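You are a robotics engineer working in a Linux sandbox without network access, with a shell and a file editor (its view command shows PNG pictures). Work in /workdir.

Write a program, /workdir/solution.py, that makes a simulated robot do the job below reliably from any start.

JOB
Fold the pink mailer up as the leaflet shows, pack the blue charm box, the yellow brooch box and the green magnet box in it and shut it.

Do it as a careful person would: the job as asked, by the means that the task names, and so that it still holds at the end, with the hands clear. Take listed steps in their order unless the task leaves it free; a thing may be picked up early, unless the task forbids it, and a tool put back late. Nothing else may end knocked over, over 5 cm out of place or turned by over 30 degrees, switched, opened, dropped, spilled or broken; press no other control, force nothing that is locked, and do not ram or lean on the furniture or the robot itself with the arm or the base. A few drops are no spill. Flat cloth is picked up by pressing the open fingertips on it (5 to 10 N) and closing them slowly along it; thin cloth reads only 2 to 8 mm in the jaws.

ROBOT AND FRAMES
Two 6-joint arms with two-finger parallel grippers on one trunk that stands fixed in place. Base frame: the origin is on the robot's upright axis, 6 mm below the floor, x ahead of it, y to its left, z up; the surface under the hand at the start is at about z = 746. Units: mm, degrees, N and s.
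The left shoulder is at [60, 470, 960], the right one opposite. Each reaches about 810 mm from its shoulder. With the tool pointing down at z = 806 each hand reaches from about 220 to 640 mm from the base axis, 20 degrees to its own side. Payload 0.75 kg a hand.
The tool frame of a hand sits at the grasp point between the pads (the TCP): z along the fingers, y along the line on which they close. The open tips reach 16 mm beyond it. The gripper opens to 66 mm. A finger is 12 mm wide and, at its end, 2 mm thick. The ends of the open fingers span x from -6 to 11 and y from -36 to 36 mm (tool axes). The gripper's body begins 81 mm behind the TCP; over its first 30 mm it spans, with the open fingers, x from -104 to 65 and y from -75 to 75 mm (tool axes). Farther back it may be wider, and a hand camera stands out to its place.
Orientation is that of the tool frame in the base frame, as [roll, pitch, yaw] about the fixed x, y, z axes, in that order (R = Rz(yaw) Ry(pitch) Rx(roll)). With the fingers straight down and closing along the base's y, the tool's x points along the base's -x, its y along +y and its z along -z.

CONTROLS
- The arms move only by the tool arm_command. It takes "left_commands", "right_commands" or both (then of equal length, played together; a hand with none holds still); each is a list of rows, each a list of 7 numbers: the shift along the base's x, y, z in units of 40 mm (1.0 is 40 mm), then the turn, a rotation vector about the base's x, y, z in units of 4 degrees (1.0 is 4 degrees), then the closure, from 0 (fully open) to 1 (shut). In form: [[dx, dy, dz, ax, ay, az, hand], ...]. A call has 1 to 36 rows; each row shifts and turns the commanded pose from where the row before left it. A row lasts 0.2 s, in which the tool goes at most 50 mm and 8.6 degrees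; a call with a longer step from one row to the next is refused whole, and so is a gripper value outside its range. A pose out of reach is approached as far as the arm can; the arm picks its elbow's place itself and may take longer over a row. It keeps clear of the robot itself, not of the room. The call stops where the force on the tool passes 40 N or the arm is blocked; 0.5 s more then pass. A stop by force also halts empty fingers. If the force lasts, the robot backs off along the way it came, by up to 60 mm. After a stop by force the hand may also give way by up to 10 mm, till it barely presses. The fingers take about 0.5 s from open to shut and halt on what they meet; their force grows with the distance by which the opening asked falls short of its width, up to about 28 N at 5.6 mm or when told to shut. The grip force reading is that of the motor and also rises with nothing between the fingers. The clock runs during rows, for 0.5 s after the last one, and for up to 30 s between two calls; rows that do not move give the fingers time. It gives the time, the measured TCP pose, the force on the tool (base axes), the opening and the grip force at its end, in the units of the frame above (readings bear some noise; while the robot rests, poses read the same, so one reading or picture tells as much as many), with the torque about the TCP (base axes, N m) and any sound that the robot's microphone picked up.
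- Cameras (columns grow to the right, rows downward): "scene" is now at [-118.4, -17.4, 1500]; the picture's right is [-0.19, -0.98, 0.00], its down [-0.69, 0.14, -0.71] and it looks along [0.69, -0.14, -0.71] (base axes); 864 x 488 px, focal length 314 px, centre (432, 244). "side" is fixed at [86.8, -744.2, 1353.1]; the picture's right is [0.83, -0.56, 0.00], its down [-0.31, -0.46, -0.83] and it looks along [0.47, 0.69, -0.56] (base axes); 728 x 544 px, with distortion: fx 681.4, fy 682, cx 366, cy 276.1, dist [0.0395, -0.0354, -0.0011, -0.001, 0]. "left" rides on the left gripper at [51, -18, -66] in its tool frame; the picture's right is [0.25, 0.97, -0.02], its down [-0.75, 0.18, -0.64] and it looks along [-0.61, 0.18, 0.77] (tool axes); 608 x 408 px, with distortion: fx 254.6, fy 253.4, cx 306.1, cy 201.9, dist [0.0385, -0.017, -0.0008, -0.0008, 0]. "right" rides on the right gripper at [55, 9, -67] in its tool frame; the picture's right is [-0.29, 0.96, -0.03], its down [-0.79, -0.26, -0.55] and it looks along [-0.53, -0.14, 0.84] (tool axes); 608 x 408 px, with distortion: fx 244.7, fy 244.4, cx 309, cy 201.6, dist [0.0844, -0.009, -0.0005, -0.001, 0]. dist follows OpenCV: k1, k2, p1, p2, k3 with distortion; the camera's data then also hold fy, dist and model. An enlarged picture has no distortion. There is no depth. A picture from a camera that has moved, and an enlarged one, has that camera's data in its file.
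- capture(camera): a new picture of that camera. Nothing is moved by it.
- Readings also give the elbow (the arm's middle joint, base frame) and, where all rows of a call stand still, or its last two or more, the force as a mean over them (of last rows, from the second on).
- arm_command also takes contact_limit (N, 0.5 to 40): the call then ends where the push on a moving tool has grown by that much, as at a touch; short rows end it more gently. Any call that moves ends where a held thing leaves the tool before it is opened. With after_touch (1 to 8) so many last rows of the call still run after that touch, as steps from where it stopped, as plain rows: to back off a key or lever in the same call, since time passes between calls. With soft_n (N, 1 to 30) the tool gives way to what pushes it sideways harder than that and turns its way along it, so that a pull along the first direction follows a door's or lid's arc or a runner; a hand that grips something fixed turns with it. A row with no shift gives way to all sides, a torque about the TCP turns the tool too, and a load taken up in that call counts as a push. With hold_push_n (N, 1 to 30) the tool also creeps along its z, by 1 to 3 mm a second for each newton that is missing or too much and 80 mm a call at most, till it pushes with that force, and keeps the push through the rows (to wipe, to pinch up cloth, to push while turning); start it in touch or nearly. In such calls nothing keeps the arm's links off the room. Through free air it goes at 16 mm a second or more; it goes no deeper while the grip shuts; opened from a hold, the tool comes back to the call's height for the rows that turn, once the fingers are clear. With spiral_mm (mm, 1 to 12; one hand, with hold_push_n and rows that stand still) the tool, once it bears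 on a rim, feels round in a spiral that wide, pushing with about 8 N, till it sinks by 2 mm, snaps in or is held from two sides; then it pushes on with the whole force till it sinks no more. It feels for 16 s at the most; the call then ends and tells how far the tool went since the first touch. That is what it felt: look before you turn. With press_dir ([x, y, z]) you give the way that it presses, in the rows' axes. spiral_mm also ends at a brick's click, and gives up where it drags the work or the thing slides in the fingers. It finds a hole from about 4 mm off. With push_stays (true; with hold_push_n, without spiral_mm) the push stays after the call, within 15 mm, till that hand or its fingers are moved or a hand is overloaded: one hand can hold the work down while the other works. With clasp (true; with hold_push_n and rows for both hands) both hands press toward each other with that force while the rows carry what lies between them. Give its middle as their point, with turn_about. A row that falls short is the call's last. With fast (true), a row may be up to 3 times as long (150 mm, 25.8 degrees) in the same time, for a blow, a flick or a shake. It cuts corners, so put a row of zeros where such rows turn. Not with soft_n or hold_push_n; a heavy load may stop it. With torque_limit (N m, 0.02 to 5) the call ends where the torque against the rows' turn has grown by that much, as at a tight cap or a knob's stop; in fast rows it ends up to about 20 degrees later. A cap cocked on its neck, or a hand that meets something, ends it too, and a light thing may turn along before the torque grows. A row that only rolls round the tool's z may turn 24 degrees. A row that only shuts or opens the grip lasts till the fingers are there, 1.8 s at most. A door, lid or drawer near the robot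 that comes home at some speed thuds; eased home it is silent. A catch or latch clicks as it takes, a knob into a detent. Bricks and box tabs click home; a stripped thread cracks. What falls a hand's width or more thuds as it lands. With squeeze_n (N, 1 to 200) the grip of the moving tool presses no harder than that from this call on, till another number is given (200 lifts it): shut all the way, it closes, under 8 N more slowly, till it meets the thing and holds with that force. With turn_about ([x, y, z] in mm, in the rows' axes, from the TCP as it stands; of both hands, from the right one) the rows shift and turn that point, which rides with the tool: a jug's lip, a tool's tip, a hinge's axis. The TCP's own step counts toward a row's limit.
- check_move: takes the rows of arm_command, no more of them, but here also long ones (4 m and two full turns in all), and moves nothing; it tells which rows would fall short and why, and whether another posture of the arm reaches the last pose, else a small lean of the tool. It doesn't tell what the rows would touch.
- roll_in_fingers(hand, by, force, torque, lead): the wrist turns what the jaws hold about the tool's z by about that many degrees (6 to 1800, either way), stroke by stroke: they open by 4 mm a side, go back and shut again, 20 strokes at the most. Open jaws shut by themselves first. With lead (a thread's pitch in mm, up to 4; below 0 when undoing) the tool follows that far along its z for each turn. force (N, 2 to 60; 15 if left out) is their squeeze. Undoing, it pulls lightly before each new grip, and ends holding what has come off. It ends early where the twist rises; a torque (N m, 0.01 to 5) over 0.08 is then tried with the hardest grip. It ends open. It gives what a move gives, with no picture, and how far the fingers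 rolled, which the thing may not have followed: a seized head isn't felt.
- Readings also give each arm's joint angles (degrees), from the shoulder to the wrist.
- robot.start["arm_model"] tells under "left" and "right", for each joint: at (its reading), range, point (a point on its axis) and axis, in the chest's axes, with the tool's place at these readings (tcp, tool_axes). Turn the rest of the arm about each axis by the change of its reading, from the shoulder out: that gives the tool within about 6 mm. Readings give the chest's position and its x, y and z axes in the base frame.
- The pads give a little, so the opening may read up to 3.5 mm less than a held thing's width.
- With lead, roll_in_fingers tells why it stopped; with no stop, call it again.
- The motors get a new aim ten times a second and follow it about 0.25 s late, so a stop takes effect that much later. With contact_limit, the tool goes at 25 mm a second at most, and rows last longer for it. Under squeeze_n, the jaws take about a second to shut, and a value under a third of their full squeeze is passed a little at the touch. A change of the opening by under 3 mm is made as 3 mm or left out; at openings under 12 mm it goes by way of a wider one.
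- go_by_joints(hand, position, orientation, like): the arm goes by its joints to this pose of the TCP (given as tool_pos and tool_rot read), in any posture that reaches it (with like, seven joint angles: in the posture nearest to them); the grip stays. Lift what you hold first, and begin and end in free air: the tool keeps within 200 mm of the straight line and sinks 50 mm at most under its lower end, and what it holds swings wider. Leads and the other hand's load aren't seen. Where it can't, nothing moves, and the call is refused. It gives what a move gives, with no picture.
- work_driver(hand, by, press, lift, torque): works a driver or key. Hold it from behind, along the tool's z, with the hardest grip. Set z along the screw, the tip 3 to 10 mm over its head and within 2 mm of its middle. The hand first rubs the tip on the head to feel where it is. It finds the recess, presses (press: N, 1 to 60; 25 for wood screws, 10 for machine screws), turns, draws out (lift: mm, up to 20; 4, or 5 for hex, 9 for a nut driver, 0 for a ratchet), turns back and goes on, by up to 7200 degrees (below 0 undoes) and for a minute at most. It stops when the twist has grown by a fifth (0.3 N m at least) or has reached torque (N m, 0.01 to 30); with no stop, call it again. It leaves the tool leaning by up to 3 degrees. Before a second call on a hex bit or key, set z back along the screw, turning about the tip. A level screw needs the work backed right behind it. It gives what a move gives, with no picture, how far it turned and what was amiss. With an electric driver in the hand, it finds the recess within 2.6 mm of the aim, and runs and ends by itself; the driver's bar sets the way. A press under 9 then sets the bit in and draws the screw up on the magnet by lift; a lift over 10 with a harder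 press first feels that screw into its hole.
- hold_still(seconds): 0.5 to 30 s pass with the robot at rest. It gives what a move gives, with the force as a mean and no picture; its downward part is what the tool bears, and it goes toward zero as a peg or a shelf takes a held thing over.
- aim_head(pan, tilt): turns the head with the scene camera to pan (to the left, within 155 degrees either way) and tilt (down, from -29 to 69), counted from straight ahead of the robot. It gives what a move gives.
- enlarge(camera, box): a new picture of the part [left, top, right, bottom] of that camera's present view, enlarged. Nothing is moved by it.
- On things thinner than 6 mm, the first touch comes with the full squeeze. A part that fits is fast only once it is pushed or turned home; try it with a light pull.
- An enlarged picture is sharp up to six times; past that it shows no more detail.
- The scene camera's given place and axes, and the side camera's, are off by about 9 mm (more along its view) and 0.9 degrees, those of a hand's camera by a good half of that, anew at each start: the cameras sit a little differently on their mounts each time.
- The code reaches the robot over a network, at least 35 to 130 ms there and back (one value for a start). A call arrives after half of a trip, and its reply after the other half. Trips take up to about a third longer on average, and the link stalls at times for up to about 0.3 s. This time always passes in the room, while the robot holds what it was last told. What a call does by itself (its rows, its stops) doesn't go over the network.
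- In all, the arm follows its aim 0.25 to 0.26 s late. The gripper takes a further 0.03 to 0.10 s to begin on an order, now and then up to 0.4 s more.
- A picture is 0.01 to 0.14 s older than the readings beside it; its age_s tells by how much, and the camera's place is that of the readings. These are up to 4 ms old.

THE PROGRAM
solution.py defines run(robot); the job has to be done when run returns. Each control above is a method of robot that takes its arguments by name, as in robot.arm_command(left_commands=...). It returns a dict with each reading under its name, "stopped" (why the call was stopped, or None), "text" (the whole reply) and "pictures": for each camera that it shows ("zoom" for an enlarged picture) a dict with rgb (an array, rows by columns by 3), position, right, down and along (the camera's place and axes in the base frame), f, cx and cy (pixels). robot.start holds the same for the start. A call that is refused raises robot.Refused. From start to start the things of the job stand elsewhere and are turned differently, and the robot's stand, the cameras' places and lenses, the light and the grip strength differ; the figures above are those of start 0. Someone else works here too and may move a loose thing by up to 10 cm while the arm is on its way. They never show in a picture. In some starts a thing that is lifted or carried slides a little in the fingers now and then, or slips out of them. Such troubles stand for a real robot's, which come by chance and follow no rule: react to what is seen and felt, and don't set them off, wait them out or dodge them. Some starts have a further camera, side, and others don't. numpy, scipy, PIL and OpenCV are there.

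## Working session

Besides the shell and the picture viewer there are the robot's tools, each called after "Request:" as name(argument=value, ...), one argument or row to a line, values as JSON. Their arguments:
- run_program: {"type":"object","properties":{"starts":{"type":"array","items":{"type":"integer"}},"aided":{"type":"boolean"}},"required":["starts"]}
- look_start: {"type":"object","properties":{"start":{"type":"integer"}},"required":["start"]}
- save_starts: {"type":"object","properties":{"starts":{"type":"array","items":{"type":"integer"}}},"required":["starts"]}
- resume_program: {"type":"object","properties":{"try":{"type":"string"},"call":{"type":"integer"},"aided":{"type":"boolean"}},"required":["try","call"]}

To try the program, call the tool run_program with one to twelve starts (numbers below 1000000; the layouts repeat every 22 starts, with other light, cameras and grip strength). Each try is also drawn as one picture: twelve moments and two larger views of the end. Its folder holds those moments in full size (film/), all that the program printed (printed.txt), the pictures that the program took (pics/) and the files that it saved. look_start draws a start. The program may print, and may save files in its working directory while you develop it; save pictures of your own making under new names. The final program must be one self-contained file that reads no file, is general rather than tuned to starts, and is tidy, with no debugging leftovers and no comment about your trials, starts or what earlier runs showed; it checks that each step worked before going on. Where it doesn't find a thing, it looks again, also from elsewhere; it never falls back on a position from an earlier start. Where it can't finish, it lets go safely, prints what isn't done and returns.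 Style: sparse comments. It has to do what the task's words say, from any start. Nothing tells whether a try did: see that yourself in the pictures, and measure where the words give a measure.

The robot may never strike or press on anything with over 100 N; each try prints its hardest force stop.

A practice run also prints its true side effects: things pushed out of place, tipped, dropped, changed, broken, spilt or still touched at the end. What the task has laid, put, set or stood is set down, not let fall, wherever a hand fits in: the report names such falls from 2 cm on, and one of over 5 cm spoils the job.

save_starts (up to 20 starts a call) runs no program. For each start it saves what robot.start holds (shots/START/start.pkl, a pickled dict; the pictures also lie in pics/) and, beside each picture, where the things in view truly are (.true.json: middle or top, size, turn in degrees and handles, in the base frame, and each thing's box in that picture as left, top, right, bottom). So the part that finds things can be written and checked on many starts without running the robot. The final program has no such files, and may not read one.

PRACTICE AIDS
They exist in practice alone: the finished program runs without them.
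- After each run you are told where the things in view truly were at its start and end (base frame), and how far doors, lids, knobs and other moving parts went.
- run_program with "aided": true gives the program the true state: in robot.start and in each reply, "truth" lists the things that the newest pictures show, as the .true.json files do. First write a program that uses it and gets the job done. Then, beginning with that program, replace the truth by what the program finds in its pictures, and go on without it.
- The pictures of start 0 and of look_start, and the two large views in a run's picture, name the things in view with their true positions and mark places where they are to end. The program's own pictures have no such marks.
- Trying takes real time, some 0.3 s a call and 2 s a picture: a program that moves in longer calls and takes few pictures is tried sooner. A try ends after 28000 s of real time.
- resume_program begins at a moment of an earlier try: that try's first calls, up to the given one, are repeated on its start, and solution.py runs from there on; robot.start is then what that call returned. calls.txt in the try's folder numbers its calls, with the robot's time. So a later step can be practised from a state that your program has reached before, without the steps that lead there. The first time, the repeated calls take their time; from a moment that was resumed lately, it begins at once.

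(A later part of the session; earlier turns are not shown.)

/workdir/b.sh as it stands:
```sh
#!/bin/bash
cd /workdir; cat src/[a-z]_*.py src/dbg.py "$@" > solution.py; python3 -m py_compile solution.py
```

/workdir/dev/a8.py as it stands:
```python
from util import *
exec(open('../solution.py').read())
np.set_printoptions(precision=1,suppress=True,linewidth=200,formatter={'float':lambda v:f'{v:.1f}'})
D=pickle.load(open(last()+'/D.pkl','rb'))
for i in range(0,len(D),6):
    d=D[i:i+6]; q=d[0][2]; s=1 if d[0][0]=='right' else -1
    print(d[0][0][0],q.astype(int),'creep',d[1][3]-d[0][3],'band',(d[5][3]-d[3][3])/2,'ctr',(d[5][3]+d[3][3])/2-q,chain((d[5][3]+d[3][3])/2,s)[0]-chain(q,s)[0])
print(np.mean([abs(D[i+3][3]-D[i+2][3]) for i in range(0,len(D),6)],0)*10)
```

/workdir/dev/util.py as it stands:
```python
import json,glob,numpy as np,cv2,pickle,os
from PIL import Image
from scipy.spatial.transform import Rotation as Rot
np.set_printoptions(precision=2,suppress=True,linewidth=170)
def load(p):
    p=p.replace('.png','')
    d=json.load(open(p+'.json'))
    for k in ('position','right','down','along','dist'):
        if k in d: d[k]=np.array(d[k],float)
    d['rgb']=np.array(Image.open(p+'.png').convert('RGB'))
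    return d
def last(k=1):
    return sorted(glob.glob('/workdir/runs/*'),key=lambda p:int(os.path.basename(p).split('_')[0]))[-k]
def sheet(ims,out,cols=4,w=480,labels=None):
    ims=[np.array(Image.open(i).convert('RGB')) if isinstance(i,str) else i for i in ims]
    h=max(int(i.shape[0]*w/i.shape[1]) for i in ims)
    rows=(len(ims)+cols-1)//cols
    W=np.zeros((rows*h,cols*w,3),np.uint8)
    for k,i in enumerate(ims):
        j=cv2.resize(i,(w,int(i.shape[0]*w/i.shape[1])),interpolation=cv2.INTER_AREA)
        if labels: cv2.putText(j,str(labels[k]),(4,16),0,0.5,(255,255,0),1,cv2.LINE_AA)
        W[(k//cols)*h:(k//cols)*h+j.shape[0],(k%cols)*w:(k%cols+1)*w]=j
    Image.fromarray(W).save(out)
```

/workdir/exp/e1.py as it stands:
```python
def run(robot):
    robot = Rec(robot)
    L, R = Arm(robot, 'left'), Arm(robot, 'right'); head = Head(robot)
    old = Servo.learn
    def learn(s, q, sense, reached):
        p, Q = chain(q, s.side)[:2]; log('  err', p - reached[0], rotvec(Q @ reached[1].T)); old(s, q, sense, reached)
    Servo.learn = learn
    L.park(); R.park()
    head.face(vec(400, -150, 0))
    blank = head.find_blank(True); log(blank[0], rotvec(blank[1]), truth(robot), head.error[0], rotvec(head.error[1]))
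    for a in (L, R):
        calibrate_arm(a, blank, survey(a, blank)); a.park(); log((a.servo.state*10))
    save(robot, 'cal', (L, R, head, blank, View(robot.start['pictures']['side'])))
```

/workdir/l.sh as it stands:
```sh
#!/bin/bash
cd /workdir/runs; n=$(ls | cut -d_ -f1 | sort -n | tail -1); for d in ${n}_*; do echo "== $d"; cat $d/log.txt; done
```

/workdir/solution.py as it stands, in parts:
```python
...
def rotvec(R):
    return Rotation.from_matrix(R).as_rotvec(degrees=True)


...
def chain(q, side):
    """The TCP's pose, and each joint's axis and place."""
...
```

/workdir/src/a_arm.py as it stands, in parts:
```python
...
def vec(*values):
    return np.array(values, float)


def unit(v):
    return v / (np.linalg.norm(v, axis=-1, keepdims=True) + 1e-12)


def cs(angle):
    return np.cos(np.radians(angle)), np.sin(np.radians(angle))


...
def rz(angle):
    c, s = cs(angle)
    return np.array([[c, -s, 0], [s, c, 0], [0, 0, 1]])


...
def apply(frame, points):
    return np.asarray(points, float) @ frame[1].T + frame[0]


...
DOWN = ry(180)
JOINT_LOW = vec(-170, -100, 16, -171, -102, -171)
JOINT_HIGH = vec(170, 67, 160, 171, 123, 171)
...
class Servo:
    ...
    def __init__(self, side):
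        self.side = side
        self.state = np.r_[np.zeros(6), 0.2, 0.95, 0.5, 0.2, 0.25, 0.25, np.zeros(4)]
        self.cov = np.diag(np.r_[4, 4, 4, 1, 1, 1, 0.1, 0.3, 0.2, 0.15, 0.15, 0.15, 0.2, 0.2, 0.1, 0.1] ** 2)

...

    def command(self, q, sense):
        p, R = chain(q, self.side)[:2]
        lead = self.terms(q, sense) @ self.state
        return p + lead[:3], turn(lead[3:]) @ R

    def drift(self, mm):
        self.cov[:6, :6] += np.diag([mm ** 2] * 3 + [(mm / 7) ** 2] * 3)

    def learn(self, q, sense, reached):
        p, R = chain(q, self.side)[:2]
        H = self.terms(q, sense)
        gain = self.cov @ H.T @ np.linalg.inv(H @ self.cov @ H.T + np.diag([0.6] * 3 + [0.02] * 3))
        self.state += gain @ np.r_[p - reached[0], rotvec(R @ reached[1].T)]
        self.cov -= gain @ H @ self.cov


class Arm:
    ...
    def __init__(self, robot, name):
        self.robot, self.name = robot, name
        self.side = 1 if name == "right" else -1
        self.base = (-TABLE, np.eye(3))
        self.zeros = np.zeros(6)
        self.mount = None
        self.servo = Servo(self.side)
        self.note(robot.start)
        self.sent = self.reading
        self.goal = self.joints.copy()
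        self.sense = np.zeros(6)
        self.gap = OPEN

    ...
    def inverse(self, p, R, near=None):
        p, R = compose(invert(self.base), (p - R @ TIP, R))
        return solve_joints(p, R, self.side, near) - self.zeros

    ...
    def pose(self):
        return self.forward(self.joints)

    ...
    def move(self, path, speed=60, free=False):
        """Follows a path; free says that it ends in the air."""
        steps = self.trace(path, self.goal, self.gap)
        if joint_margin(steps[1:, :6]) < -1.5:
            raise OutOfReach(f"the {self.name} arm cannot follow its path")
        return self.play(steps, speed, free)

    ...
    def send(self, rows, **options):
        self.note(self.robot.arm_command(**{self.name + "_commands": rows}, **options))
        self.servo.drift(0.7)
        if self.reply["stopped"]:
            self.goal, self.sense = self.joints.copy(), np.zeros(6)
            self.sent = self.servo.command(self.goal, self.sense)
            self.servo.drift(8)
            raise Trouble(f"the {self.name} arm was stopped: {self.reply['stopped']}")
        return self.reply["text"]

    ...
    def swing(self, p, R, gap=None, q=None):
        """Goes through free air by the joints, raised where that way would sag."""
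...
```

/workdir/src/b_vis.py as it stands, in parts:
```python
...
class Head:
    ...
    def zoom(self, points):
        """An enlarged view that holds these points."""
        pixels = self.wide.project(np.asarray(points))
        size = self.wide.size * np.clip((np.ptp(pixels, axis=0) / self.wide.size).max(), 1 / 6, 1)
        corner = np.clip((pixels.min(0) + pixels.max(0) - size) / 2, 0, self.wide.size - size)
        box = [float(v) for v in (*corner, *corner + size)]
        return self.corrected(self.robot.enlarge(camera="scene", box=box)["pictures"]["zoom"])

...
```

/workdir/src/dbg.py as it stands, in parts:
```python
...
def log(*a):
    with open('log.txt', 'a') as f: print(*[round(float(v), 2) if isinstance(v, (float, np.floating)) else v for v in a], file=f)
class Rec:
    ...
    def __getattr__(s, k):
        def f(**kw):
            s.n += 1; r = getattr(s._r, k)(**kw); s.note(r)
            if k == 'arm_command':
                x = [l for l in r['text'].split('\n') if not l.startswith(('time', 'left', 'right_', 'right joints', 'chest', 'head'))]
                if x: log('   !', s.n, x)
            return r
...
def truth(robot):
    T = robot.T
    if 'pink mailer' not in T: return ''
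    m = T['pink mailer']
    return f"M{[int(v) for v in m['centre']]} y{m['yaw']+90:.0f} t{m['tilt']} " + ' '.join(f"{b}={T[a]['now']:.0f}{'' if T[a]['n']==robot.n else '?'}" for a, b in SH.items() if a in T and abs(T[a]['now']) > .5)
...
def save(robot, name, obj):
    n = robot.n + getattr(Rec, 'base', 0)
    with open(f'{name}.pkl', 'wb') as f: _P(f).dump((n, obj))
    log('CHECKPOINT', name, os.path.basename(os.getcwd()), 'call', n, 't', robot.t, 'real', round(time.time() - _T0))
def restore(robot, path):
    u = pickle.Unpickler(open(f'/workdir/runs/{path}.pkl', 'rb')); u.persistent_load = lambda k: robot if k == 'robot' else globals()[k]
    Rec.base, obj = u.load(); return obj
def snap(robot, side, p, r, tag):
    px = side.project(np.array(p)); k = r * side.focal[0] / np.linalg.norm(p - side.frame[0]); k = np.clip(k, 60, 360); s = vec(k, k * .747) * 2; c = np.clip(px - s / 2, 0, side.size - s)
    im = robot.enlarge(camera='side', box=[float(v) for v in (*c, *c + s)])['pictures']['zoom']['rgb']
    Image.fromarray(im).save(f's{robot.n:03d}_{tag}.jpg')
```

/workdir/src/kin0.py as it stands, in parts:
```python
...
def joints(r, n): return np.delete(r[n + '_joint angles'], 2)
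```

```bash
/workdir/l.sh; cd /workdir/dev; python3 a8.py
```

```text
== 008_start0
l [ -6 -16 107   0  88  -6] creep [0.0 0.0 0.0 0.0 0.0 0.0] band [0.1 0.8 0.4 0.2 0.1 0.1] ctr [-0.8 0.4 -1.3 1.2 1.2 -0.9] [1.2 -0.1 4.9]
l [52 32 84 39 31 19] creep [0.0 0.0 -0.0 -0.0 0.0 0.0] band [0.2 1.2 0.2 -0.3 0.4 0.4] ctr [0.2 0.4 0.8 0.1 -0.7 0.2] [-2.0 1.9 -8.2]
l [ 50  54  30  14  75 -39] creep [-0.0 0.1 -0.3 0.0 0.2 -0.1] band [0.1 0.5 -1.1 0.1 0.8 0.2] ctr [-0.4 3.1 -2.8 1.3 2.4 -0.2] [-1.5 1.7 -18.7]
l [ 59  32  80  -8  30 -59] creep [-0.0 -0.1 0.1 0.1 -0.2 -0.0] band [0.1 1.2 0.2 0.1 0.4 -0.1] ctr [-0.5 1.3 -1.5 3.1 2.7 -3.3] [-0.5 1.9 -9.2]
l [ 79  59  25 -39  81 -47] creep [0.0 0.4 -0.8 -0.0 0.4 -0.1] band [0.1 0.2 1.4 0.2 -0.6 0.2] ctr [0.8 6.8 -8.1 3.8 5.7 -2.9] [-18.5 0.9 -38.9]
l [  76   35   77  -54   36 -127] creep [-0.1 -0.0 0.0 -0.0 -0.1 -0.0] band [0.2 1.3 0.1 0.4 0.4 -0.2] ctr [3.4 4.5 -0.6 -5.1 5.6 6.4] [-18.4 2.0 -37.9]
l [ -6 -16 107   0  88  -6] creep [-0.0 -0.1 0.1 0.0 -0.1 -0.0] band [0.3 0.8 0.4 0.1 0.3 0.4] ctr [-3.7 -2.6 7.0 4.2 -3.5 -5.0] [-18.0 -0.1 -23.6]
l [  38   46   62   46   51 -129] creep [0.0 0.0 0.0 0.0 0.0 0.0] band [0.1 1.4 -0.0 0.1 0.5 0.1] ctr [1.1 2.7 0.6 -2.2 2.2 0.2] [-20.4 2.8 -38.1]
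l [ 74  33  82 -38  35  73] creep [0.0 0.0 0.0 0.0 0.0 0.0] band [0.2 1.1 0.3 0.3 0.3 -0.2] ctr [1.0 1.0 6.1 -6.0 -7.8 6.7] [-18.3 3.3 -34.9]
l [ 60  32  78  11  25 118] creep [0.0 0.0 0.0 -0.0 0.0 0.0] band [0.1 1.2 0.1 0.1 0.5 -0.1] ctr [3.3 1.0 6.5 -14.3 -8.8 14.5] [-18.8 2.1 -38.0]
l [ 53  57  40  24  49 120] creep [0.0 0.0 0.0 0.0 0.0 0.0] band [0.2 1.3 -0.1 0.0 0.2 0.1] ctr [2.8 -2.3 12.5 -3.2 -11.3 1.3] [-20.8 4.0 -44.0]
l [ -6 -16 107   0  88  -6] creep [0.0 0.0 0.0 0.0 0.0 0.0] band [0.1 0.8 0.4 0.2 0.3 0.2] ctr [-3.5 -2.6 6.9 4.3 -3.3 -4.8] [-18.0 -1.3 -23.4]
r [ -6 -16 107   0  88  -6] creep [0.0 0.0 0.0 0.0 0.0 0.0] band [-0.1 0.7 0.5 0.3 0.2 0.2] ctr [-0.7 0.2 -0.4 0.8 0.6 -0.6] [-0.5 -0.4 1.4]
r [ 35   6 121  -7  37   5] creep [0.0 0.0 0.0 0.0 0.0 0.0] band [0.0 0.9 0.3 0.2 0.2 0.0] ctr [-0.5 -0.2 0.6 1.5 -0.0 -1.5] [-3.0 -2.0 -1.4]
r [ 66  35  93 -49  80 -55] creep [0.0 0.0 0.0 0.0 0.0 0.0] band [0.2 1.1 0.5 0.0 0.2 0.3] ctr [-0.3 0.6 -0.7 1.4 1.0 -1.5] [-1.8 -2.9 -2.9]
r [  22   44   57    8   92 -127] creep [0.0 0.0 -0.0 0.0 0.0 0.0] band [0.2 1.2 0.1 0.1 0.2 0.3] ctr [-0.1 2.2 -1.8 0.3 2.6 0.3] [-3.5 -1.1 -8.4]
r [  -3   14  119   46   55 -110] creep [0.0 -0.0 0.0 0.0 -0.0 0.0] band [0.1 1.0 0.3 0.0 0.3 0.1] ctr [-0.3 0.8 -0.6 -0.4 1.8 0.6] [-2.7 0.0 -1.0]
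r [  63    0  141  -78   34 -128] creep [0.0 -0.0 0.0 0.0 0.0 0.0] band [0.1 0.9 0.3 0.2 0.2 -0.1] ctr [0.5 0.1 -0.8 3.4 1.9 -3.3] [-0.6 -2.5 1.2]
r [ -6 -16 107   0  88  -6] creep [-0.1 0.0 -0.0 0.1 0.0 -0.1] band [0.1 0.7 0.5 0.1 0.2 0.2] ctr [-0.5 0.3 -0.3 0.7 0.4 -0.5] [0.1 0.1 0.4]
r [ 10   2 148 115  31  56] creep [0.0 0.0 0.0 0.0 0.0 0.0] band [-0.2 0.9 0.3 -0.7 0.4 0.4] ctr [0.7 -1.2 -0.4 -4.6 -2.5 5.4] [-3.3 -0.2 -0.2]
r [  0  39  75  42  87 112] creep [0.0 0.0 0.0 0.0 0.0 0.0] band [0.1 1.1 0.5 0.1 0.3 0.0] ctr [0.3 0.9 -0.4 -1.3 0.3 0.9] [-2.4 -0.9 -7.6]
r [ 40  60  26  -5 114 122] creep [0.0 0.0 0.0 0.0 0.0 0.0] band [0.2 1.1 -0.1 0.1 0.2 0.2] ctr [0.2 2.2 -1.6 -1.1 1.4 -0.6] [-1.1 -2.5 -11.1]
r [ 60  -8 149 -68  31  82] creep [0.0 0.0 0.0 0.0 0.0 0.0] band [-0.2 0.7 0.3 0.3 -0.0 -0.4] ctr [-0.6 -1.6 0.6 1.3 -0.3 -2.7] [-1.0 -3.5 3.4]
r [ -6 -16 107   0  88  -6] creep [0.0 0.0 0.0 0.0 0.0 0.0] band [0.3 0.7 0.5 0.0 0.2 0.3] ctr [-0.6 0.3 -0.5 0.7 0.6 -0.6] [0.1 -0.5 1.3]
[0.0 0.0 0.0 0.1 0.0 0.1]cat: 008_start0/log.txt: No such file or directory
```

```bash
cd /workdir; sed -i "s/('time', 'left', 'right_', 'right joints', 'chest', 'head')/('time', 'left_', 'left joints allow', 'right_', 'right joints allow', 'chest', 'head')/" src/dbg.py; cd dev; cat > a9.py <<'EOF'
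from util import *
exec(open('../solution.py').read())
np.set_printoptions(precision=2)
D=pickle.load(open('../runs/008_start0/D.pkl','rb'))
def grav(q,s):
    p,R,ax,pt=chain(q,s); t=np.zeros(6)
    for m,c,k in [(0.8,pt[1]*.35+pt[2]*.65,2),(0.7,(pt[2]+pt[3])/2,3),(0.75,pt[3]+R[:,2]*100-R[:,0]*20,6)]: t[:k]+=(np.cross(ax,(c-pt)/1000)@[0,0,-9.81*m])[:k]
    return t
for name,s,sel in (('right',1,slice(0,99)),('left',-1,slice(0,24)),('left',-1,slice(30,99))):
    A=[];b=[]
    for d in [d for d in D if d[0]==name][sel][::2]:
        q=d[3]; p,R,ax,pt=chain(q,s); J=np.r_[np.radians(np.cross(ax,p-pt)).T,ax.T*5]; pc,Rc=chain(d[2],s)[:2]; g=grav(q,s)
        A.append(np.c_[np.diag([1,1,1,5,5,5]),J*d[6],(J*g)[:,1:],(J*d[6]*abs(g))[:,1:3]]); b.append(np.r_[pc-p,5*rotvec(Rc@R.T)])
    A=np.array(A);b=np.array(b); x=least_squares(lambda x:np.r_[(A@x-b).ravel(),x*.1],np.zeros(19),loss='soft_l1').x; e=b-A@x
    print(name,x,'\n',np.sqrt((e**2).mean(0)),np.sqrt((e[::3]**2).mean(0)))
print([(d[1],(chain(d[3],-1)[0]-chain(d[2],-1)[0]).astype(int).tolist()) for d in D[12:32:2]], chain(D[24][2],-1)[0], grav(D[24][2],-1),grav(D[0][2],-1))
EOF
python3 a9.py
```

```text
right [-0.41  0.05 -6.12 -0.41  0.26  0.01  0.15  0.6   0.41  0.04  0.16  0.21 -0.2  -0.11 -0.89  0.62 -1.94  0.06 -0.  ] 
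 [1.05 0.92 1.07 4.31 3.28 1.83] [0.78 0.83 0.96 4.05 3.19 1.58]
left [-1.38  0.14 -9.83  0.76  0.26  0.19  0.19  1.08 10.61  0.04  0.11  0.16 -0.23  0.01  2.69 -1.35 -7.29 -0.   -3.  ] 
 [1.14 1.21 5.7  2.67 5.44 1.01] [1.37 1.38 0.15 1.7  5.69 0.8 ]
left [14.68  2.75 10.62  0.17  1.54  0.8   0.21  0.64  5.23  0.4   0.29  0.21 -0.22 -0.57  2.03  6.65 10.15  0.06 -1.46] 
 [ 3.02  3.11  4.77 13.22  5.48 12.91] [ 2.91  2.55  7.84 13.05  4.62 12.98]
[('arr', [1, 1, 0]), (1, [0, 2, -19]), (-1, [-2, 0, -18]), ('arr', [0, 3, -19]), (1, [2, 0, 5]), (-1, [-3, 4, -24]), ('arr', [2, 0, 0]), (1, [-16, 0, -28]), (-1, [-20, 1, -48]), ('arr', [-20, 2, -48])] [ 302.54 -126.09  938.9 ] [ 0.    9.06  3.49  0.37  0.23 -0.09] [ 0.    2.89  3.38 -0.02  0.15 -0.  ]
```

```bash
cd /workdir/dev; sed -i 's/np.diag(\[1,1,1,5,5,5\])/np.block([[np.eye(3),np.zeros((3,3))],[np.zeros((3,3)),5*R]])/' a9.py; python3 a9.py | head -6
cd ..; python3 - <<'EOF'
s=open('src/a_arm.py').read()
a=s.index("        self.state = np.r_[np.zeros(6)"); b=s.index("    def command(")
s=s[:a]+'''        # the command's offset (6), the joints' dead bands (6), their sag (5), the band's growth with load
        self.state = np.r_[np.zeros(6), 0.16, 0.65, 0.45, 0.12, 0.2, 0.2, -0.2, -0.12, 0, 0, 0, 0.06]
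        self.cov = np.diag(np.r_[4, 4, 6, 1, 1, 1, 0.07, 0.25, 0.15, 0.1, 0.1, 0.1,
                                 0.08, 0.08, 0.5, 0.5, 1, 0.02] ** 2)

    def terms(self, q, sense):
        """Maps the state to the lead of the TCP's position and orientation."""
        p, R, axes, places = chain(q, self.side)
        J = np.r_[np.radians(np.cross(axes, p - places)).T, axes.T]
        load = np.zeros(6)
        for mass, centre, n in ((0.8, 0.35 * places[1] + 0.65 * places[2], 2), (0.7, places[2:4].mean(0), 3),
                                (0.75, places[3] + R @ [-20, 0, 100], 6)):
            load[:n] -= 0.00981 * mass * np.cross(axes, centre - places)[:n, 2]
        offset = np.eye(6)
        offset[3:, 3:] = R
        return np.c_[offset, J * sense, (J * load)[:, 1:], J[:, 1] * sense[1] * abs(load[1])]

'''+s[b:]
s=s.replace("np.diag([0.6] * 3 + [0.02] * 3)","np.diag([0.7, 0.7, 1.0] + [0.06] * 3)").replace("self.servo.drift(0.7)","self.servo.drift(0.5)")
s=s.replace('''        self.sent = self.reading
        self.goal = self.joints.copy()
        self.sense = np.zeros(6)
''','''        self.goal, self.sense = self.joints.copy(), np.zeros(6)
        self.sent = self.servo.command(self.goal, self.sense)
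''').replace("vec(-170, -100, 16,","vec(-170, -100, 30,")
open('src/a_arm.py','w').write(s)
EOF
./b.sh exp/e1.py
```

```text
right [-0.81 -0.04 -6.56  0.68  0.89 -0.02  0.13  0.67  0.36  0.12  0.15  0.17 -0.19 -0.16 -0.57 -0.22 -1.48  0.04  0.01] 
 [0.81 0.84 1.03 0.88 0.7  0.75] [0.68 0.85 0.98 0.85 0.6  0.48]
left [-0.49  0.65 -9.89 -1.09  0.87 -0.04  0.16  0.83 11.77  0.12  0.14  0.08 -0.22 -0.05 -0.68 -0.21 -0.32  0.03 -3.35] 
 [0.8  0.93 5.52 2.02 1.62 0.62] [0.54 1.12 0.53 0.71 1.08 0.68]
left [17.01  1.31 19.   -4.26  0.96 -1.    0.17  0.7   2.18  0.12  0.25  0.1  -0.19 -0.12 -0.63 -0.52 -1.02  0.05 -0.56] 
 [0.92 1.03 4.08 1.51 1.16 0.61] [0.83 0.89 6.89 2.43 1.71 0.58]
```

Request:
run_program(
  starts=[0],
  aided=true,
)

```text
start 0: the program ran to its end; ended at 108 s after 46 calls; force stops 0; side effects: none; picture: runs/009_start0/film.png
truly, at the start (base frame, mm): pink mailer middle [407.0, -212.0, 747.0], turned -87.0 degrees; blue charm box middle [514.0, 93.0, 759.0], turned -51.0 degrees; pink mailer inside top [411.0, -212.0, 749.0], turned -87.0 degrees; yellow brooch box middle [340.0, 71.0, 759.0], turned -22.0 degrees; green magnet box middle [420.0, 90.0, 759.0], turned 131.0 degrees; white order tray middle [423.0, 79.0, 752.0], turned -85.0 degrees; pink mailer left inner wall middle [397.0, -18.0, 747.0], turned to 0.0 degrees (shut 90.0, open 0.0); pink mailer left wall top middle [398.0, -52.0, 747.0], turned to 0.0 degrees (shut 90.0, open 0.0); pink mailer left outer wall middle [400.0, -87.0, 747.0], turned to -0.0 degrees (shut 90.0, open 0.0); pink mailer left front ear middle [314.0, -102.0, 747.0], turned to -0.0 degrees (shut 90.0, open 0.0); pink mailer front wall middle [320.0, -217.0, 747.0], turned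 to 0.0 degrees (shut 90.0, open 0.0); pink mailer left back ear middle [487.0, -92.0, 747.0], turned to 0.0 degrees (shut 90.0, open 0.0); apple doll arm middle [542.0, 261.0, 767.0], turned -87.0 degrees; pink mailer right front ear middle [327.0, -332.0, 747.0], turned to -0.0 degrees (shut 90.0, open 0.0); pink mailer right outer wall middle [414.0, -337.0, 747.0], turned to -0.0 degrees (shut 90.0, open 0.0); pink mailer back wall middle [495.0, -207.0, 747.0], turned to -0.0 degrees (shut 90.0, open 0.0)
truly, at the end (base frame, mm): pink mailer middle [407.0, -212.0, 747.0], turned -87.0 degrees; blue charm box middle [514.0, 93.0, 759.0], turned -51.0 degrees; pink mailer inside top [411.0, -212.0, 749.0], turned -87.0 degrees; yellow brooch box middle [340.0, 71.0, 759.0], turned -22.0 degrees; green magnet box middle [420.0, 90.0, 759.0], turned 131.0 degrees; pink mailer right inner wall middle [418.0, -406.0, 747.0], turned to 0.0 degrees (shut 90.0, open 0.0); pink mailer right wall top middle [416.0, -372.0, 747.0], turned to 0.0 degrees (shut 90.0, open 0.0); pink mailer right front ear middle [327.0, -332.0, 747.0], turned to -0.0 degrees (shut 90.0, open 0.0); pink mailer right outer wall middle [414.0, -337.0, 747.0], turned to -0.0 degrees (shut 90.0, open 0.0); round doll plinth middle [585.0, 451.0, 804.0], turned -87.0 degrees; pink mailer right back ear middle [500.0, -322.0, 747.0], turned to 0.0 degrees (shut 90.0, open 0.0); pink doll bodice middle [549.0, 336.0, 771.0], turned -87.0 degrees; white petticoat middle [605.0, 594.0, 761.0], turned -87.0 degrees; pink mailer front wall middle [320.0, -217.0, 747.0], turned to 0.0 degrees (shut 90.0, open 0.0); doll work board middle [618.0, 453.0, 755.0], turned -87.0 degrees; plain doll arm middle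 [603.0, 347.0, 764.0], turned -87.0 degrees
truly, parts that move: pink mailer left inner wall turns from 90 (shut) to 0 (open) degrees: 0 at the start, 0 to 0 on the way, 0 at the end; pink mailer left wall top turns from 90 (shut) to 0 (open) degrees: 0 at the start, 0 to 0 on the way, 0 at the end; pink mailer left outer wall turns from 90 (shut) to 0 (open) degrees: -0 at the start, -0 to -0 on the way, -0 at the end; pink mailer left front ear turns from 90 (shut) to 0 (open) degrees: -0 at the start, -0 to -0 on the way, -0 at the end; pink mailer front wall turns from 90 (shut) to 0 (open) degrees: 0 at the start, 0 to 0 on the way, 0 at the end; pink mailer left back ear turns from 90 (shut) to 0 (open) degrees: 0 at the start, 0 to 0 on the way, 0 at the end; pink mailer right front ear turns from 90 (shut) to 0 (open) degrees: -0 at the start, -0 to -0 on the way, -0 at the end; pink mailer right outer wall turns from 90 (shut) to 0 (open) degrees: -0 at the start, -0 to -0 on the way, -0 at the end
```

```bash
/workdir/l.sh
```

```text
== 009_start0
  err [0.3 0.1 3.6] [-0.2 -0.   0. ]
  err [-1.1  0.3  1.6] [ 0.1 -0.1 -0.2]
[ 405.3 -214.5    0. ] [0.  0.  2.9] M[407, -212, 747] y3 t0  [ 2.4  5.  13.5] [-0.3 -0.2  0.1]
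  err [-1.6 -1.2 -0.5] [-0.  -0.3  0.1]
  err [-0.8 -1.8  0.8] [-0.3  0.3 -0.2]
  err [1.7 0.2 8.8] [-0.7 -0.6  0.1]
  err [-0.3  1.6 -5. ] [ 0.1  0.6 -0. ]
  err [-1.2 -0.1 -0.7] [ 0.5 -0.1 -0.1]
  err [ 0.  -0.1 -0.2] [0.1 0.4 0.3]
  err [ 0.1  1.3 -2.5] [0.  0.1 0.3]
  err [ 0.5 -0.3 -1.2] [-0.  -0.   0.2]
  err [-0.7 -0.1 -0.4] [-0.   0.1 -0. ]
cal left 9 [0.8 0.7 1.1 0.8 1.2 1.2 0.7 0.5 0.8] [-4.2 -3.1 -8.2  0.3 -0.1 -0.7  0.6 -0.1 -0.  -3.7  0.4 -0.4 -0.1 -0.   0.2  0.2 -0.1  0. ]
  err [ 0.2  1.4 -1.2] [-0.1  0.1 -0.1]
[-5.7 -0.8  3.7  2.4 -1.8 -0.7  1.8  6.1  4.1  1.7  2.2  2.2 -2.3 -1.1 -7.6  1.6 -8.4  0.8]
  err [0.9 1.3 2.2] [ 0.4 -0.3  0.3]
  err [ 1.  -1.6  0.7] [-0.2 -0.1 -0.1]
  err [ 1.2 -1.4 -2.8] [-0.1  0.2 -0.3]
  err [-1.6  0.3  1.8] [ 0.1 -0.3  0.1]
  err [ 0.   1.3 -1.7] [ 0.3 -0.1 -0. ]
  err [ 0.9 -1.2 -0.4] [-0.1 -0.   0. ]
  err [-0.4  0.   1.3] [ 0.2 -0.1 -0.1]
  err [ 1.9 -0.8  0.1] [ 0.   0.3 -0.2]
  err [-0.2 -0.6  0.4] [ 0.1  0.  -0.2]
cal right 9 [0.5 1.4 0.9 0.6 1.5 0.7 0.8 1.  0.8] [ 6.  -2.8 -2.   0.2 -0.4 -0.5 -0.7  0.5 -0.   3.3  0.9 -1.1 -0.1 -0.2  0.7 -0.3 -0.1  0. ]
  err [-2.1  0.8  0.1] [-0.  -0.3 -0.1]
[-4.5 -0.5 24.2 -1.1 -3.4  0.7  1.9  6.3  5.8  1.2  1.6  2.  -2.1 -1.  -3.  -3.3  0.9  0.8]
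CHECKPOINT cal 009_start0 call 46 t 108.1 real 85
```

```bash
cd /workdir; cat > exp/h.py <<'EOF'
def hand(z, y):
    z = unit(np.asarray(z, float)); y = unit(y - z * (z @ y)); return np.column_stack([np.cross(y, z), y, z])
def best(arm, p, R):
    return max((R, R @ rz(180)), key=lambda Q: -abs(arm.inverse(p, Q)[5]))
EOF
cat > exp/e3.py <<'EOF'
def run(robot):
    robot = Rec(robot)
    L, R, head, M, side = restore(robot, '009_start0/cal')
    for tilt in (50,):
        inward = M[1] @ Y; e = apply(M, (0, -224.3, 0)); c, s = cs(tilt)
        z = inward * s - Z * c; up = inward * c + Z * s; Q = best(R, e, hand(z, up)); gap = 24
        o = up * (gap / 2 + 2)
        def at(a, h): return e + inward * a + Z * h + o
        def rep(tag, pic=True):
            if pic: snap(robot, side, R.pose[0] - o, 50, tag)
            f = R.pose[0] - o - e; log(tag, vec(f @ inward, f[2]), R.reply['right_force'], truth(robot))
        R.swing(at(-12, 80), Q, gap); R.move([(at(-12, 10), Q)], 50, True); rep('above', 0)
        for h in (2, 0, -2, -4): R.move([(at(-12, h), Q)], 15); rep('down', 0)
        for a in (0, 4, 8): R.move([(at(a, -4), Q)], 10); rep('in')
        for a, h in ((11, 0), (14, 3), (17, 6), (20, 9), (30, 9), (30,20)): R.move([(at(a, h), Q)], 10); rep('up')
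EOF
./b.sh exp/h.py exp/e3.py; cat > s.sh <<'EOF'
#!/bin/bash
# contact sheet of the snaps of the last run: s.sh cols width from to [run]
cd /workdir/dev; python3 -c "
from util import *
d='/workdir/runs/$5' if '$5' else last()
f=sorted(glob.glob(d+'/s*.jpg'))[${3:-0}:${4:-99}]
sheet([(255*(np.array(Image.open(i))/255.)**.8).astype('u1') for i in f],'/workdir/pics/s.png',${1:-4},${2:-360},[os.path.basename(i)[1:-4] for i in f])"
EOF
chmod +x s.sh
```

```text
(no output)
```

Request:
resume_program(
  try="009_start0",
  call=46,
  aided=true,
)

```text
start 0: the program ran to its end; ended at 138 s after 24 calls; force stops 0; side effects: none; picture: runs/010_start0/film.png
truly, at the start (base frame, mm): pink mailer middle [407.0, -212.0, 747.0], turned -87.0 degrees; blue charm box middle [514.0, 93.0, 759.0], turned -51.0 degrees; pink mailer inside top [411.0, -212.0, 749.0], turned -87.0 degrees; yellow brooch box middle [340.0, 71.0, 759.0], turned -22.0 degrees; green magnet box middle [420.0, 90.0, 759.0], turned 131.0 degrees; white order tray middle [423.0, 79.0, 752.0], turned -85.0 degrees; pink mailer left inner wall middle [397.0, -18.0, 747.0], turned to 0.0 degrees (shut 90.0, open 0.0); pink mailer left wall top middle [398.0, -52.0, 747.0], turned to 0.0 degrees (shut 90.0, open 0.0); pink mailer left outer wall middle [400.0, -87.0, 747.0], turned to -0.0 degrees (shut 90.0, open 0.0); pink mailer left front ear middle [314.0, -102.0, 747.0], turned to -0.0 degrees (shut 90.0, open 0.0); pink mailer front wall middle [320.0, -217.0, 747.0], turned to 0.0 degrees (shut 90.0, open 0.0); pink mailer left back ear middle [487.0, -92.0, 747.0], turned to 0.0 degrees (shut 90.0, open 0.0); apple doll arm middle [542.0, 261.0, 767.0], turned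 -87.0 degrees; pink mailer right front ear middle [327.0, -332.0, 747.0], turned to -0.0 degrees (shut 90.0, open 0.0); pink mailer right outer wall middle [414.0, -337.0, 747.0], turned to -0.0 degrees (shut 90.0, open 0.0); pink mailer back wall middle [495.0, -207.0, 747.0], turned to -0.0 degrees (shut 90.0, open 0.0)
truly, at the end (base frame, mm): pink mailer middle [405.0, -197.0, 747.0], turned -87.0 degrees; blue charm box middle [514.0, 100.0, 759.0], turned -53.0 degrees; pink mailer inside top [409.0, -197.0, 749.0], turned -87.0 degrees; yellow brooch box middle [340.0, 84.0, 759.0], turned -24.0 degrees; green magnet box middle [421.0, 101.0, 759.0], turned 128.0 degrees; pink mailer right inner wall middle [416.0, -391.0, 747.0], turned to -0.0 degrees (shut 90.0, open 0.0); pink mailer right wall top middle [414.0, -357.0, 747.0], turned to -0.0 degrees (shut 90.0, open 0.0); pink mailer right outer wall middle [412.0, -322.0, 747.0], turned to 0.0 degrees (shut 90.0, open 0.0); pink mailer right back ear middle [498.0, -307.0, 747.0], turned to 0.0 degrees (shut 90.0, open 0.0); pink mailer right front ear middle [325.0, -317.0, 747.0], turned to 0.0 degrees (shut 90.0, open 0.0); pink mailer right lid wing middle [586.0, -293.0, 747.0], turned to 0.0 degrees (shut 90.0, open 0.0); pink mailer back wall middle [493.0, -192.0, 747.0], turned to -0.0 degrees (shut 90.0, open 0.0); pink mailer front wall middle [318.0, -202.0, 747.0], turned to 0.0 degrees (shut 90.0, open 0.0); pink mailer lid middle [580.0, -188.0, 747.0], turned to 0.0 degrees (shut 90.0, open 0.0); pink mailer tuck flap middle [662.0, -183.0, 747.0], turned to -0.0 degrees (shut 90.0, open 0.0); pink mailer left outer wall middle [399.0, -72.0, 747.0], turned to 0.0 degrees (shut 90.0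, open 0.0)
truly, parts that move: pink mailer left inner wall turns from 90 (shut) to 0 (open) degrees: 0 at the start, 0 to 0 on the way, 0 at the end; pink mailer left wall top turns from 90 (shut) to 0 (open) degrees: 0 at the start, 0 to 0 on the way, 0 at the end; pink mailer left outer wall turns from 90 (shut) to 0 (open) degrees: -0 at the start, -0 to -0 on the way, 0 at the end; pink mailer left front ear turns from 90 (shut) to 0 (open) degrees: -0 at the start, -0 to -0 on the way, -0 at the end; pink mailer front wall turns from 90 (shut) to 0 (open) degrees: 0 at the start, 0 to 0 on the way, 0 at the end; pink mailer left back ear turns from 90 (shut) to 0 (open) degrees: 0 at the start, 0 to 0 on the way, 0 at the end; pink mailer right front ear turns from 90 (shut) to 0 (open) degrees: -0 at the start, -0 to -0 on the way, 0 at the end; pink mailer right outer wall turns from 90 (shut) to 0 (open) degrees: -0 at the start, -0 to -0 on the way, 0 at the end
```

```bash
/workdir/l.sh; /workdir/s.sh 3 400
```

```text
== 010_start0
above [-13.7  11.4] [-8.4, 2.2, 4.8] M[407, -212, 747] y3 t0 
down [-12.8   2.7] [-7.5, 1.3, 4.7] M[407, -212, 747] y3 t0 
down [-12.1   0.8] [-6.1, 2.3, 4.8] M[407, -212, 747] y3 t0 
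down [-12.1   0.4] [-7.1, 0.9, 5.9] M[407, -212, 747] y3 t0 
down [-12.5  -0. ] [-9.3, 1.3, 11.0] M[407, -212, 747] y3 t0 
in [1.3 0.6] [8.4, -3.4, -4.4] M[407, -210, 747] y3 t0 
in [4.9 0.2] [8.0, -4.1, -2.3] M[407, -206, 747] y3 t0 
in [9.8 0.3] [9.2, -3.4, -3.4] M[407, -201, 747] y3 t0 
up [12.5  1.2] [6.3, -2.9, -7.0] M[405, -198, 747] y3 t0 
up [16.7  4.3] [6.2, -3.6, -6.1] M[405, -197, 747] y3 t0 
up [18.2  6.7] [8.2, -2.0, -7.2] M[405, -197, 747] y3 t0 
up [20.1  9.1] [7.9, -3.0, -7.1] M[405, -197, 747] y3 t0 
up [31.6 10.1] [9.7, -3.1, -7.6] M[405, -197, 747] y3 t0 
up [31.9 20.8] [8.0, -1.8, -7.4] M[405, -197, 747] y3 t0 
```

View /workdir/pics/s.png

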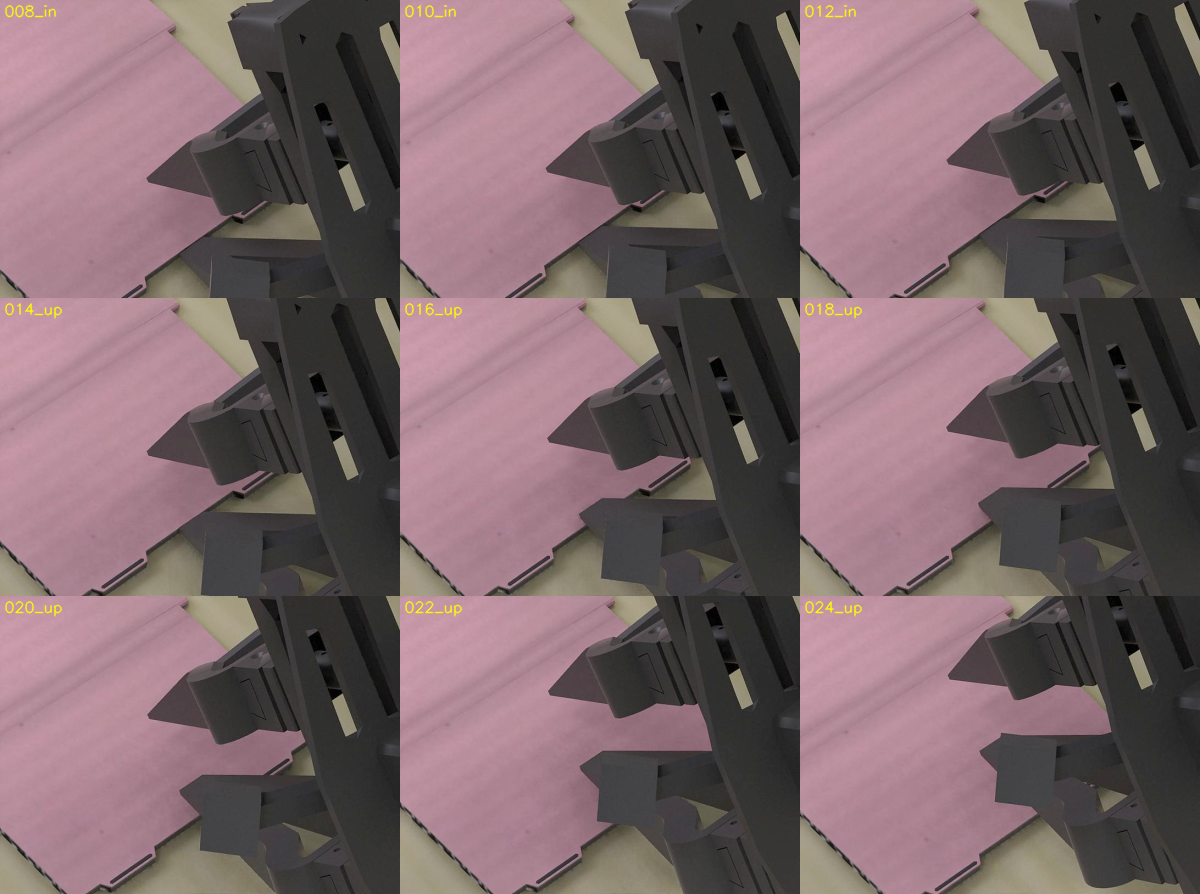

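```bash
cd /workdir; cat > exp/e3.py <<'EOF'
def run(robot):
    robot = Rec(robot)
    L, R, head, M, side = restore(robot, '009_start0/cal')
    h = apply(M, (0, 135, 3)); d = unit((h - L.shoulder) * [1, 1, 0]); Q = best(L, h, hand(d * .7 - Z, np.cross(Z, d)))
    L.swing(h + 100 * Z, Q, 0); L.move([(h + 8 * Z, Q)], 60, True); L.move([(h - 10 * Z, Q)], 20); log(L.pose[0] - h, L.goal, L.reply['left_force'])
    for tilt in (55,):
        inward = M[1] @ Y; e = apply(M, (0, -224.3, 0)); c, s = cs(tilt)
        z = inward * s - Z * c; up = inward * c + Z * s; Q = best(R, e, hand(z, up)); gap = 24
        o = up * (gap / 2 + 2)
        def at(a, h): return e + inward * a + Z * h + o
        def rep(tag, pic=True):
            if pic: Image.fromarray(np.uint8(head.zoom([R.pose[0] - o]).rgb[124:364,272:592])).save(f's{robot.n:03d}_{tag}.jpg')
            f = R.pose[0] - o - e; log(tag, vec(f @ inward, f[2]), R.reply['right_force'], truth(robot))
        R.swing(at(-12, 80), Q, gap); R.move([(at(-12, 10), Q)], 50, True); rep('above', 0)
        for h in (-3,): R.move([(at(-8, h), Q)], 15); rep('down', 0)
        for a in (0, 4, 8, 12): R.move([(at(a, -3), Q)], 10); rep('in', a > 4)
        for a, h in ((12, 0), (12, 3), (12, 6), (12, 9), (12, 14), (14, 20), (20, 20)): R.move([(at(a, h), Q)], 10); rep('up')
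        R.move([(at(-10, 10), Q)], 20); rep('out')
EOF
./b.sh exp/h.py exp/e3.py
```

```text
(no output)
```

Request:
resume_program(
  try="009_start0",
  call=46,
  aided=true,
)

```text
start 0: the program ran to its end; ended at 148 s after 28 calls; force stops 0; side effects: mailer left side is still touched; picture: runs/011_start0/film.png
truly, at the start (base frame, mm): pink mailer middle [407.0, -212.0, 747.0], turned -87.0 degrees; blue charm box middle [514.0, 93.0, 759.0], turned -51.0 degrees; pink mailer inside top [411.0, -212.0, 749.0], turned -87.0 degrees; yellow brooch box middle [340.0, 71.0, 759.0], turned -22.0 degrees; green magnet box middle [420.0, 90.0, 759.0], turned 131.0 degrees; white order tray middle [423.0, 79.0, 752.0], turned -85.0 degrees; pink mailer left inner wall middle [397.0, -18.0, 747.0], turned to 0.0 degrees (shut 90.0, open 0.0); pink mailer left wall top middle [398.0, -52.0, 747.0], turned to 0.0 degrees (shut 90.0, open 0.0); pink mailer left outer wall middle [400.0, -87.0, 747.0], turned to -0.0 degrees (shut 90.0, open 0.0); pink mailer left front ear middle [314.0, -102.0, 747.0], turned to -0.0 degrees (shut 90.0, open 0.0); pink mailer front wall middle [320.0, -217.0, 747.0], turned to 0.0 degrees (shut 90.0, open 0.0); pink mailer left back ear middle [487.0, -92.0, 747.0], turned to 0.0 degrees (shut 90.0, open 0.0); apple doll arm middle [542.0, 261.0, 767.0], turned -87.0 degrees; pink mailer right front ear middle [327.0, -332.0, 747.0], turned to -0.0 degrees (shut 90.0, open 0.0); pink mailer right outer wall middle [414.0, -337.0, 747.0], turned to -0.0 degrees (shut 90.0, open 0.0); pink mailer back wall middle [495.0, -207.0, 747.0], turned to -0.0 degrees (shut 90.0, open 0.0)
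truly, at the end (base frame, mm): pink mailer middle [412.0, -212.0, 747.0], turned -88.0 degrees; blue charm box middle [514.0, 93.0, 759.0], turned -51.0 degrees; pink mailer inside top [416.0, -211.0, 749.0], turned -88.0 degrees; yellow brooch box middle [340.0, 71.0, 759.0], turned -22.0 degrees; green magnet box middle [420.0, 90.0, 759.0], turned 131.0 degrees; pink mailer left outer wall middle [407.0, -87.0, 747.0], turned to -0.0 degrees (shut 90.0, open 0.0); pink mailer left wall top middle [405.0, -52.0, 747.0], turned to 0.1 degrees (shut 90.0, open 0.0); pink mailer right inner wall middle [420.0, -405.0, 749.0], turned to 0.6 degrees (shut 90.0, open 0.0); pink mailer left inner wall middle [404.0, -18.0, 747.0], turned to -0.0 degrees (shut 90.0, open 0.0); pink mailer right wall top middle [419.0, -371.0, 748.0], turned to 0.4 degrees (shut 90.0, open 0.0); pink mailer left front ear middle [321.0, -100.0, 747.0], turned to 0.0 degrees (shut 90.0, open 0.0); pink mailer left back ear middle [494.0, -93.0, 747.0], turned to 0.0 degrees (shut 90.0, open 0.0); pink mailer right outer wall middle [417.0, -336.0, 748.0], turned to 0.5 degrees (shut 90.0, open 0.0); pink mailer right back ear middle [503.0, -323.0, 747.0], turned to 0.0 degrees (shut 90.0, open 0.0); white order tray middle [423.0, 79.0, 752.0], turned -85.0 degrees; pink mailer right front ear middle [330.0, -330.0, 747.0], turned to 0.0 degrees (shut 90.0, open 0.0)
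truly, parts that move: pink mailer left inner wall turns from 90 (shut) to 0 (open) degrees: 0 at the start, 0 to 0 on the way, -0 at the end; pink mailer left wall top turns from 90 (shut) to 0 (open) degrees: 0 at the start, 0 to 0.1 on the way, 0.1 at the end; pink mailer left outer wall turns from 90 (shut) to 0 (open) degrees: -0 at the start, -0 to -0 on the way, -0 at the end; pink mailer left front ear turns from 90 (shut) to 0 (open) degrees: -0 at the start, -0 to -0 on the way, 0 at the end; pink mailer front wall turns from 90 (shut) to 0 (open) degrees: 0 at the start, 0 to 0 on the way, 0 at the end; pink mailer left back ear turns from 90 (shut) to 0 (open) degrees: 0 at the start, 0 to 0 on the way, 0 at the end; pink mailer right front ear turns from 90 (shut) to 0 (open) degrees: -0 at the start, -0 to -0 on the way, 0 at the end; pink mailer right outer wall turns from 90 (shut) to 0 (open) degrees: -0 at the start, -0 to 0.5 on the way, 0.5 at the end
```

```bash
/workdir/l.sh; /workdir/s.sh 5 280
```

```text
== 011_start0
[ 2.6 -5.9  3.5] [56.9 52.6 72.8  4.3 19.  -0. ] [-6.1, 10.9, 13.0]
above [-12.5  11.1] [-6.4, 3.0, 4.3] M[410, -217, 747] y3 t0 
down [-8.6 -0.2] [-8.9, -0.9, 9.9] M[410, -217, 747] y3 t0 
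in [-6.   0.5] [10.1, -10.8, -5.4] M[410, -217, 747] y3 t0 
in [-5.7  0.7] [9.7, -14.4, -5.7] M[411, -217, 747] y3 t0 
in [-5.   0.5] [8.7, -16.8, -4.3] M[411, -216, 747] y3 t0 
in [-2.7  0.9] [8.2, -19.4, -3.2] M[413, -214, 747] y3 t0 
up [-1.6  0.7] [7.8, -17.6, -7.1] M[412, -213, 747] y3 t0 
up [-1.1  4.3] [8.5, -15.8, -6.5] M[413, -213, 747] y3 t0 Rt=1 Ri=1
up [-0.6  8.8] [8.8, -14.6, -5.3] M[413, -213, 747] y3 t0 Rt=3 Ri=3
up [-0.1 12. ] [9.0, -14.8, -5.4] M[413, -213, 747] y3 t0 Rt=4 Ri=5
up [ 0.8 16.2] [6.6, -14.4, -5.3] M[413, -213, 747] y3 t0 Rt=6 Ri=7
up [ 3.5 24.3] [9.7, -14.8, -3.8] M[413, -213, 747] y3 t0 Rt=10 Ri=11
up [ 4.5 25.4] [8.1, -19.7, -0.9] M[413, -212, 747] y3 t0 Rt=10 Ri=12
out [-10.   10.4] [-8.1, 3.5, 4.5] M[412, -212, 747] y2 t0 Ri=1
```

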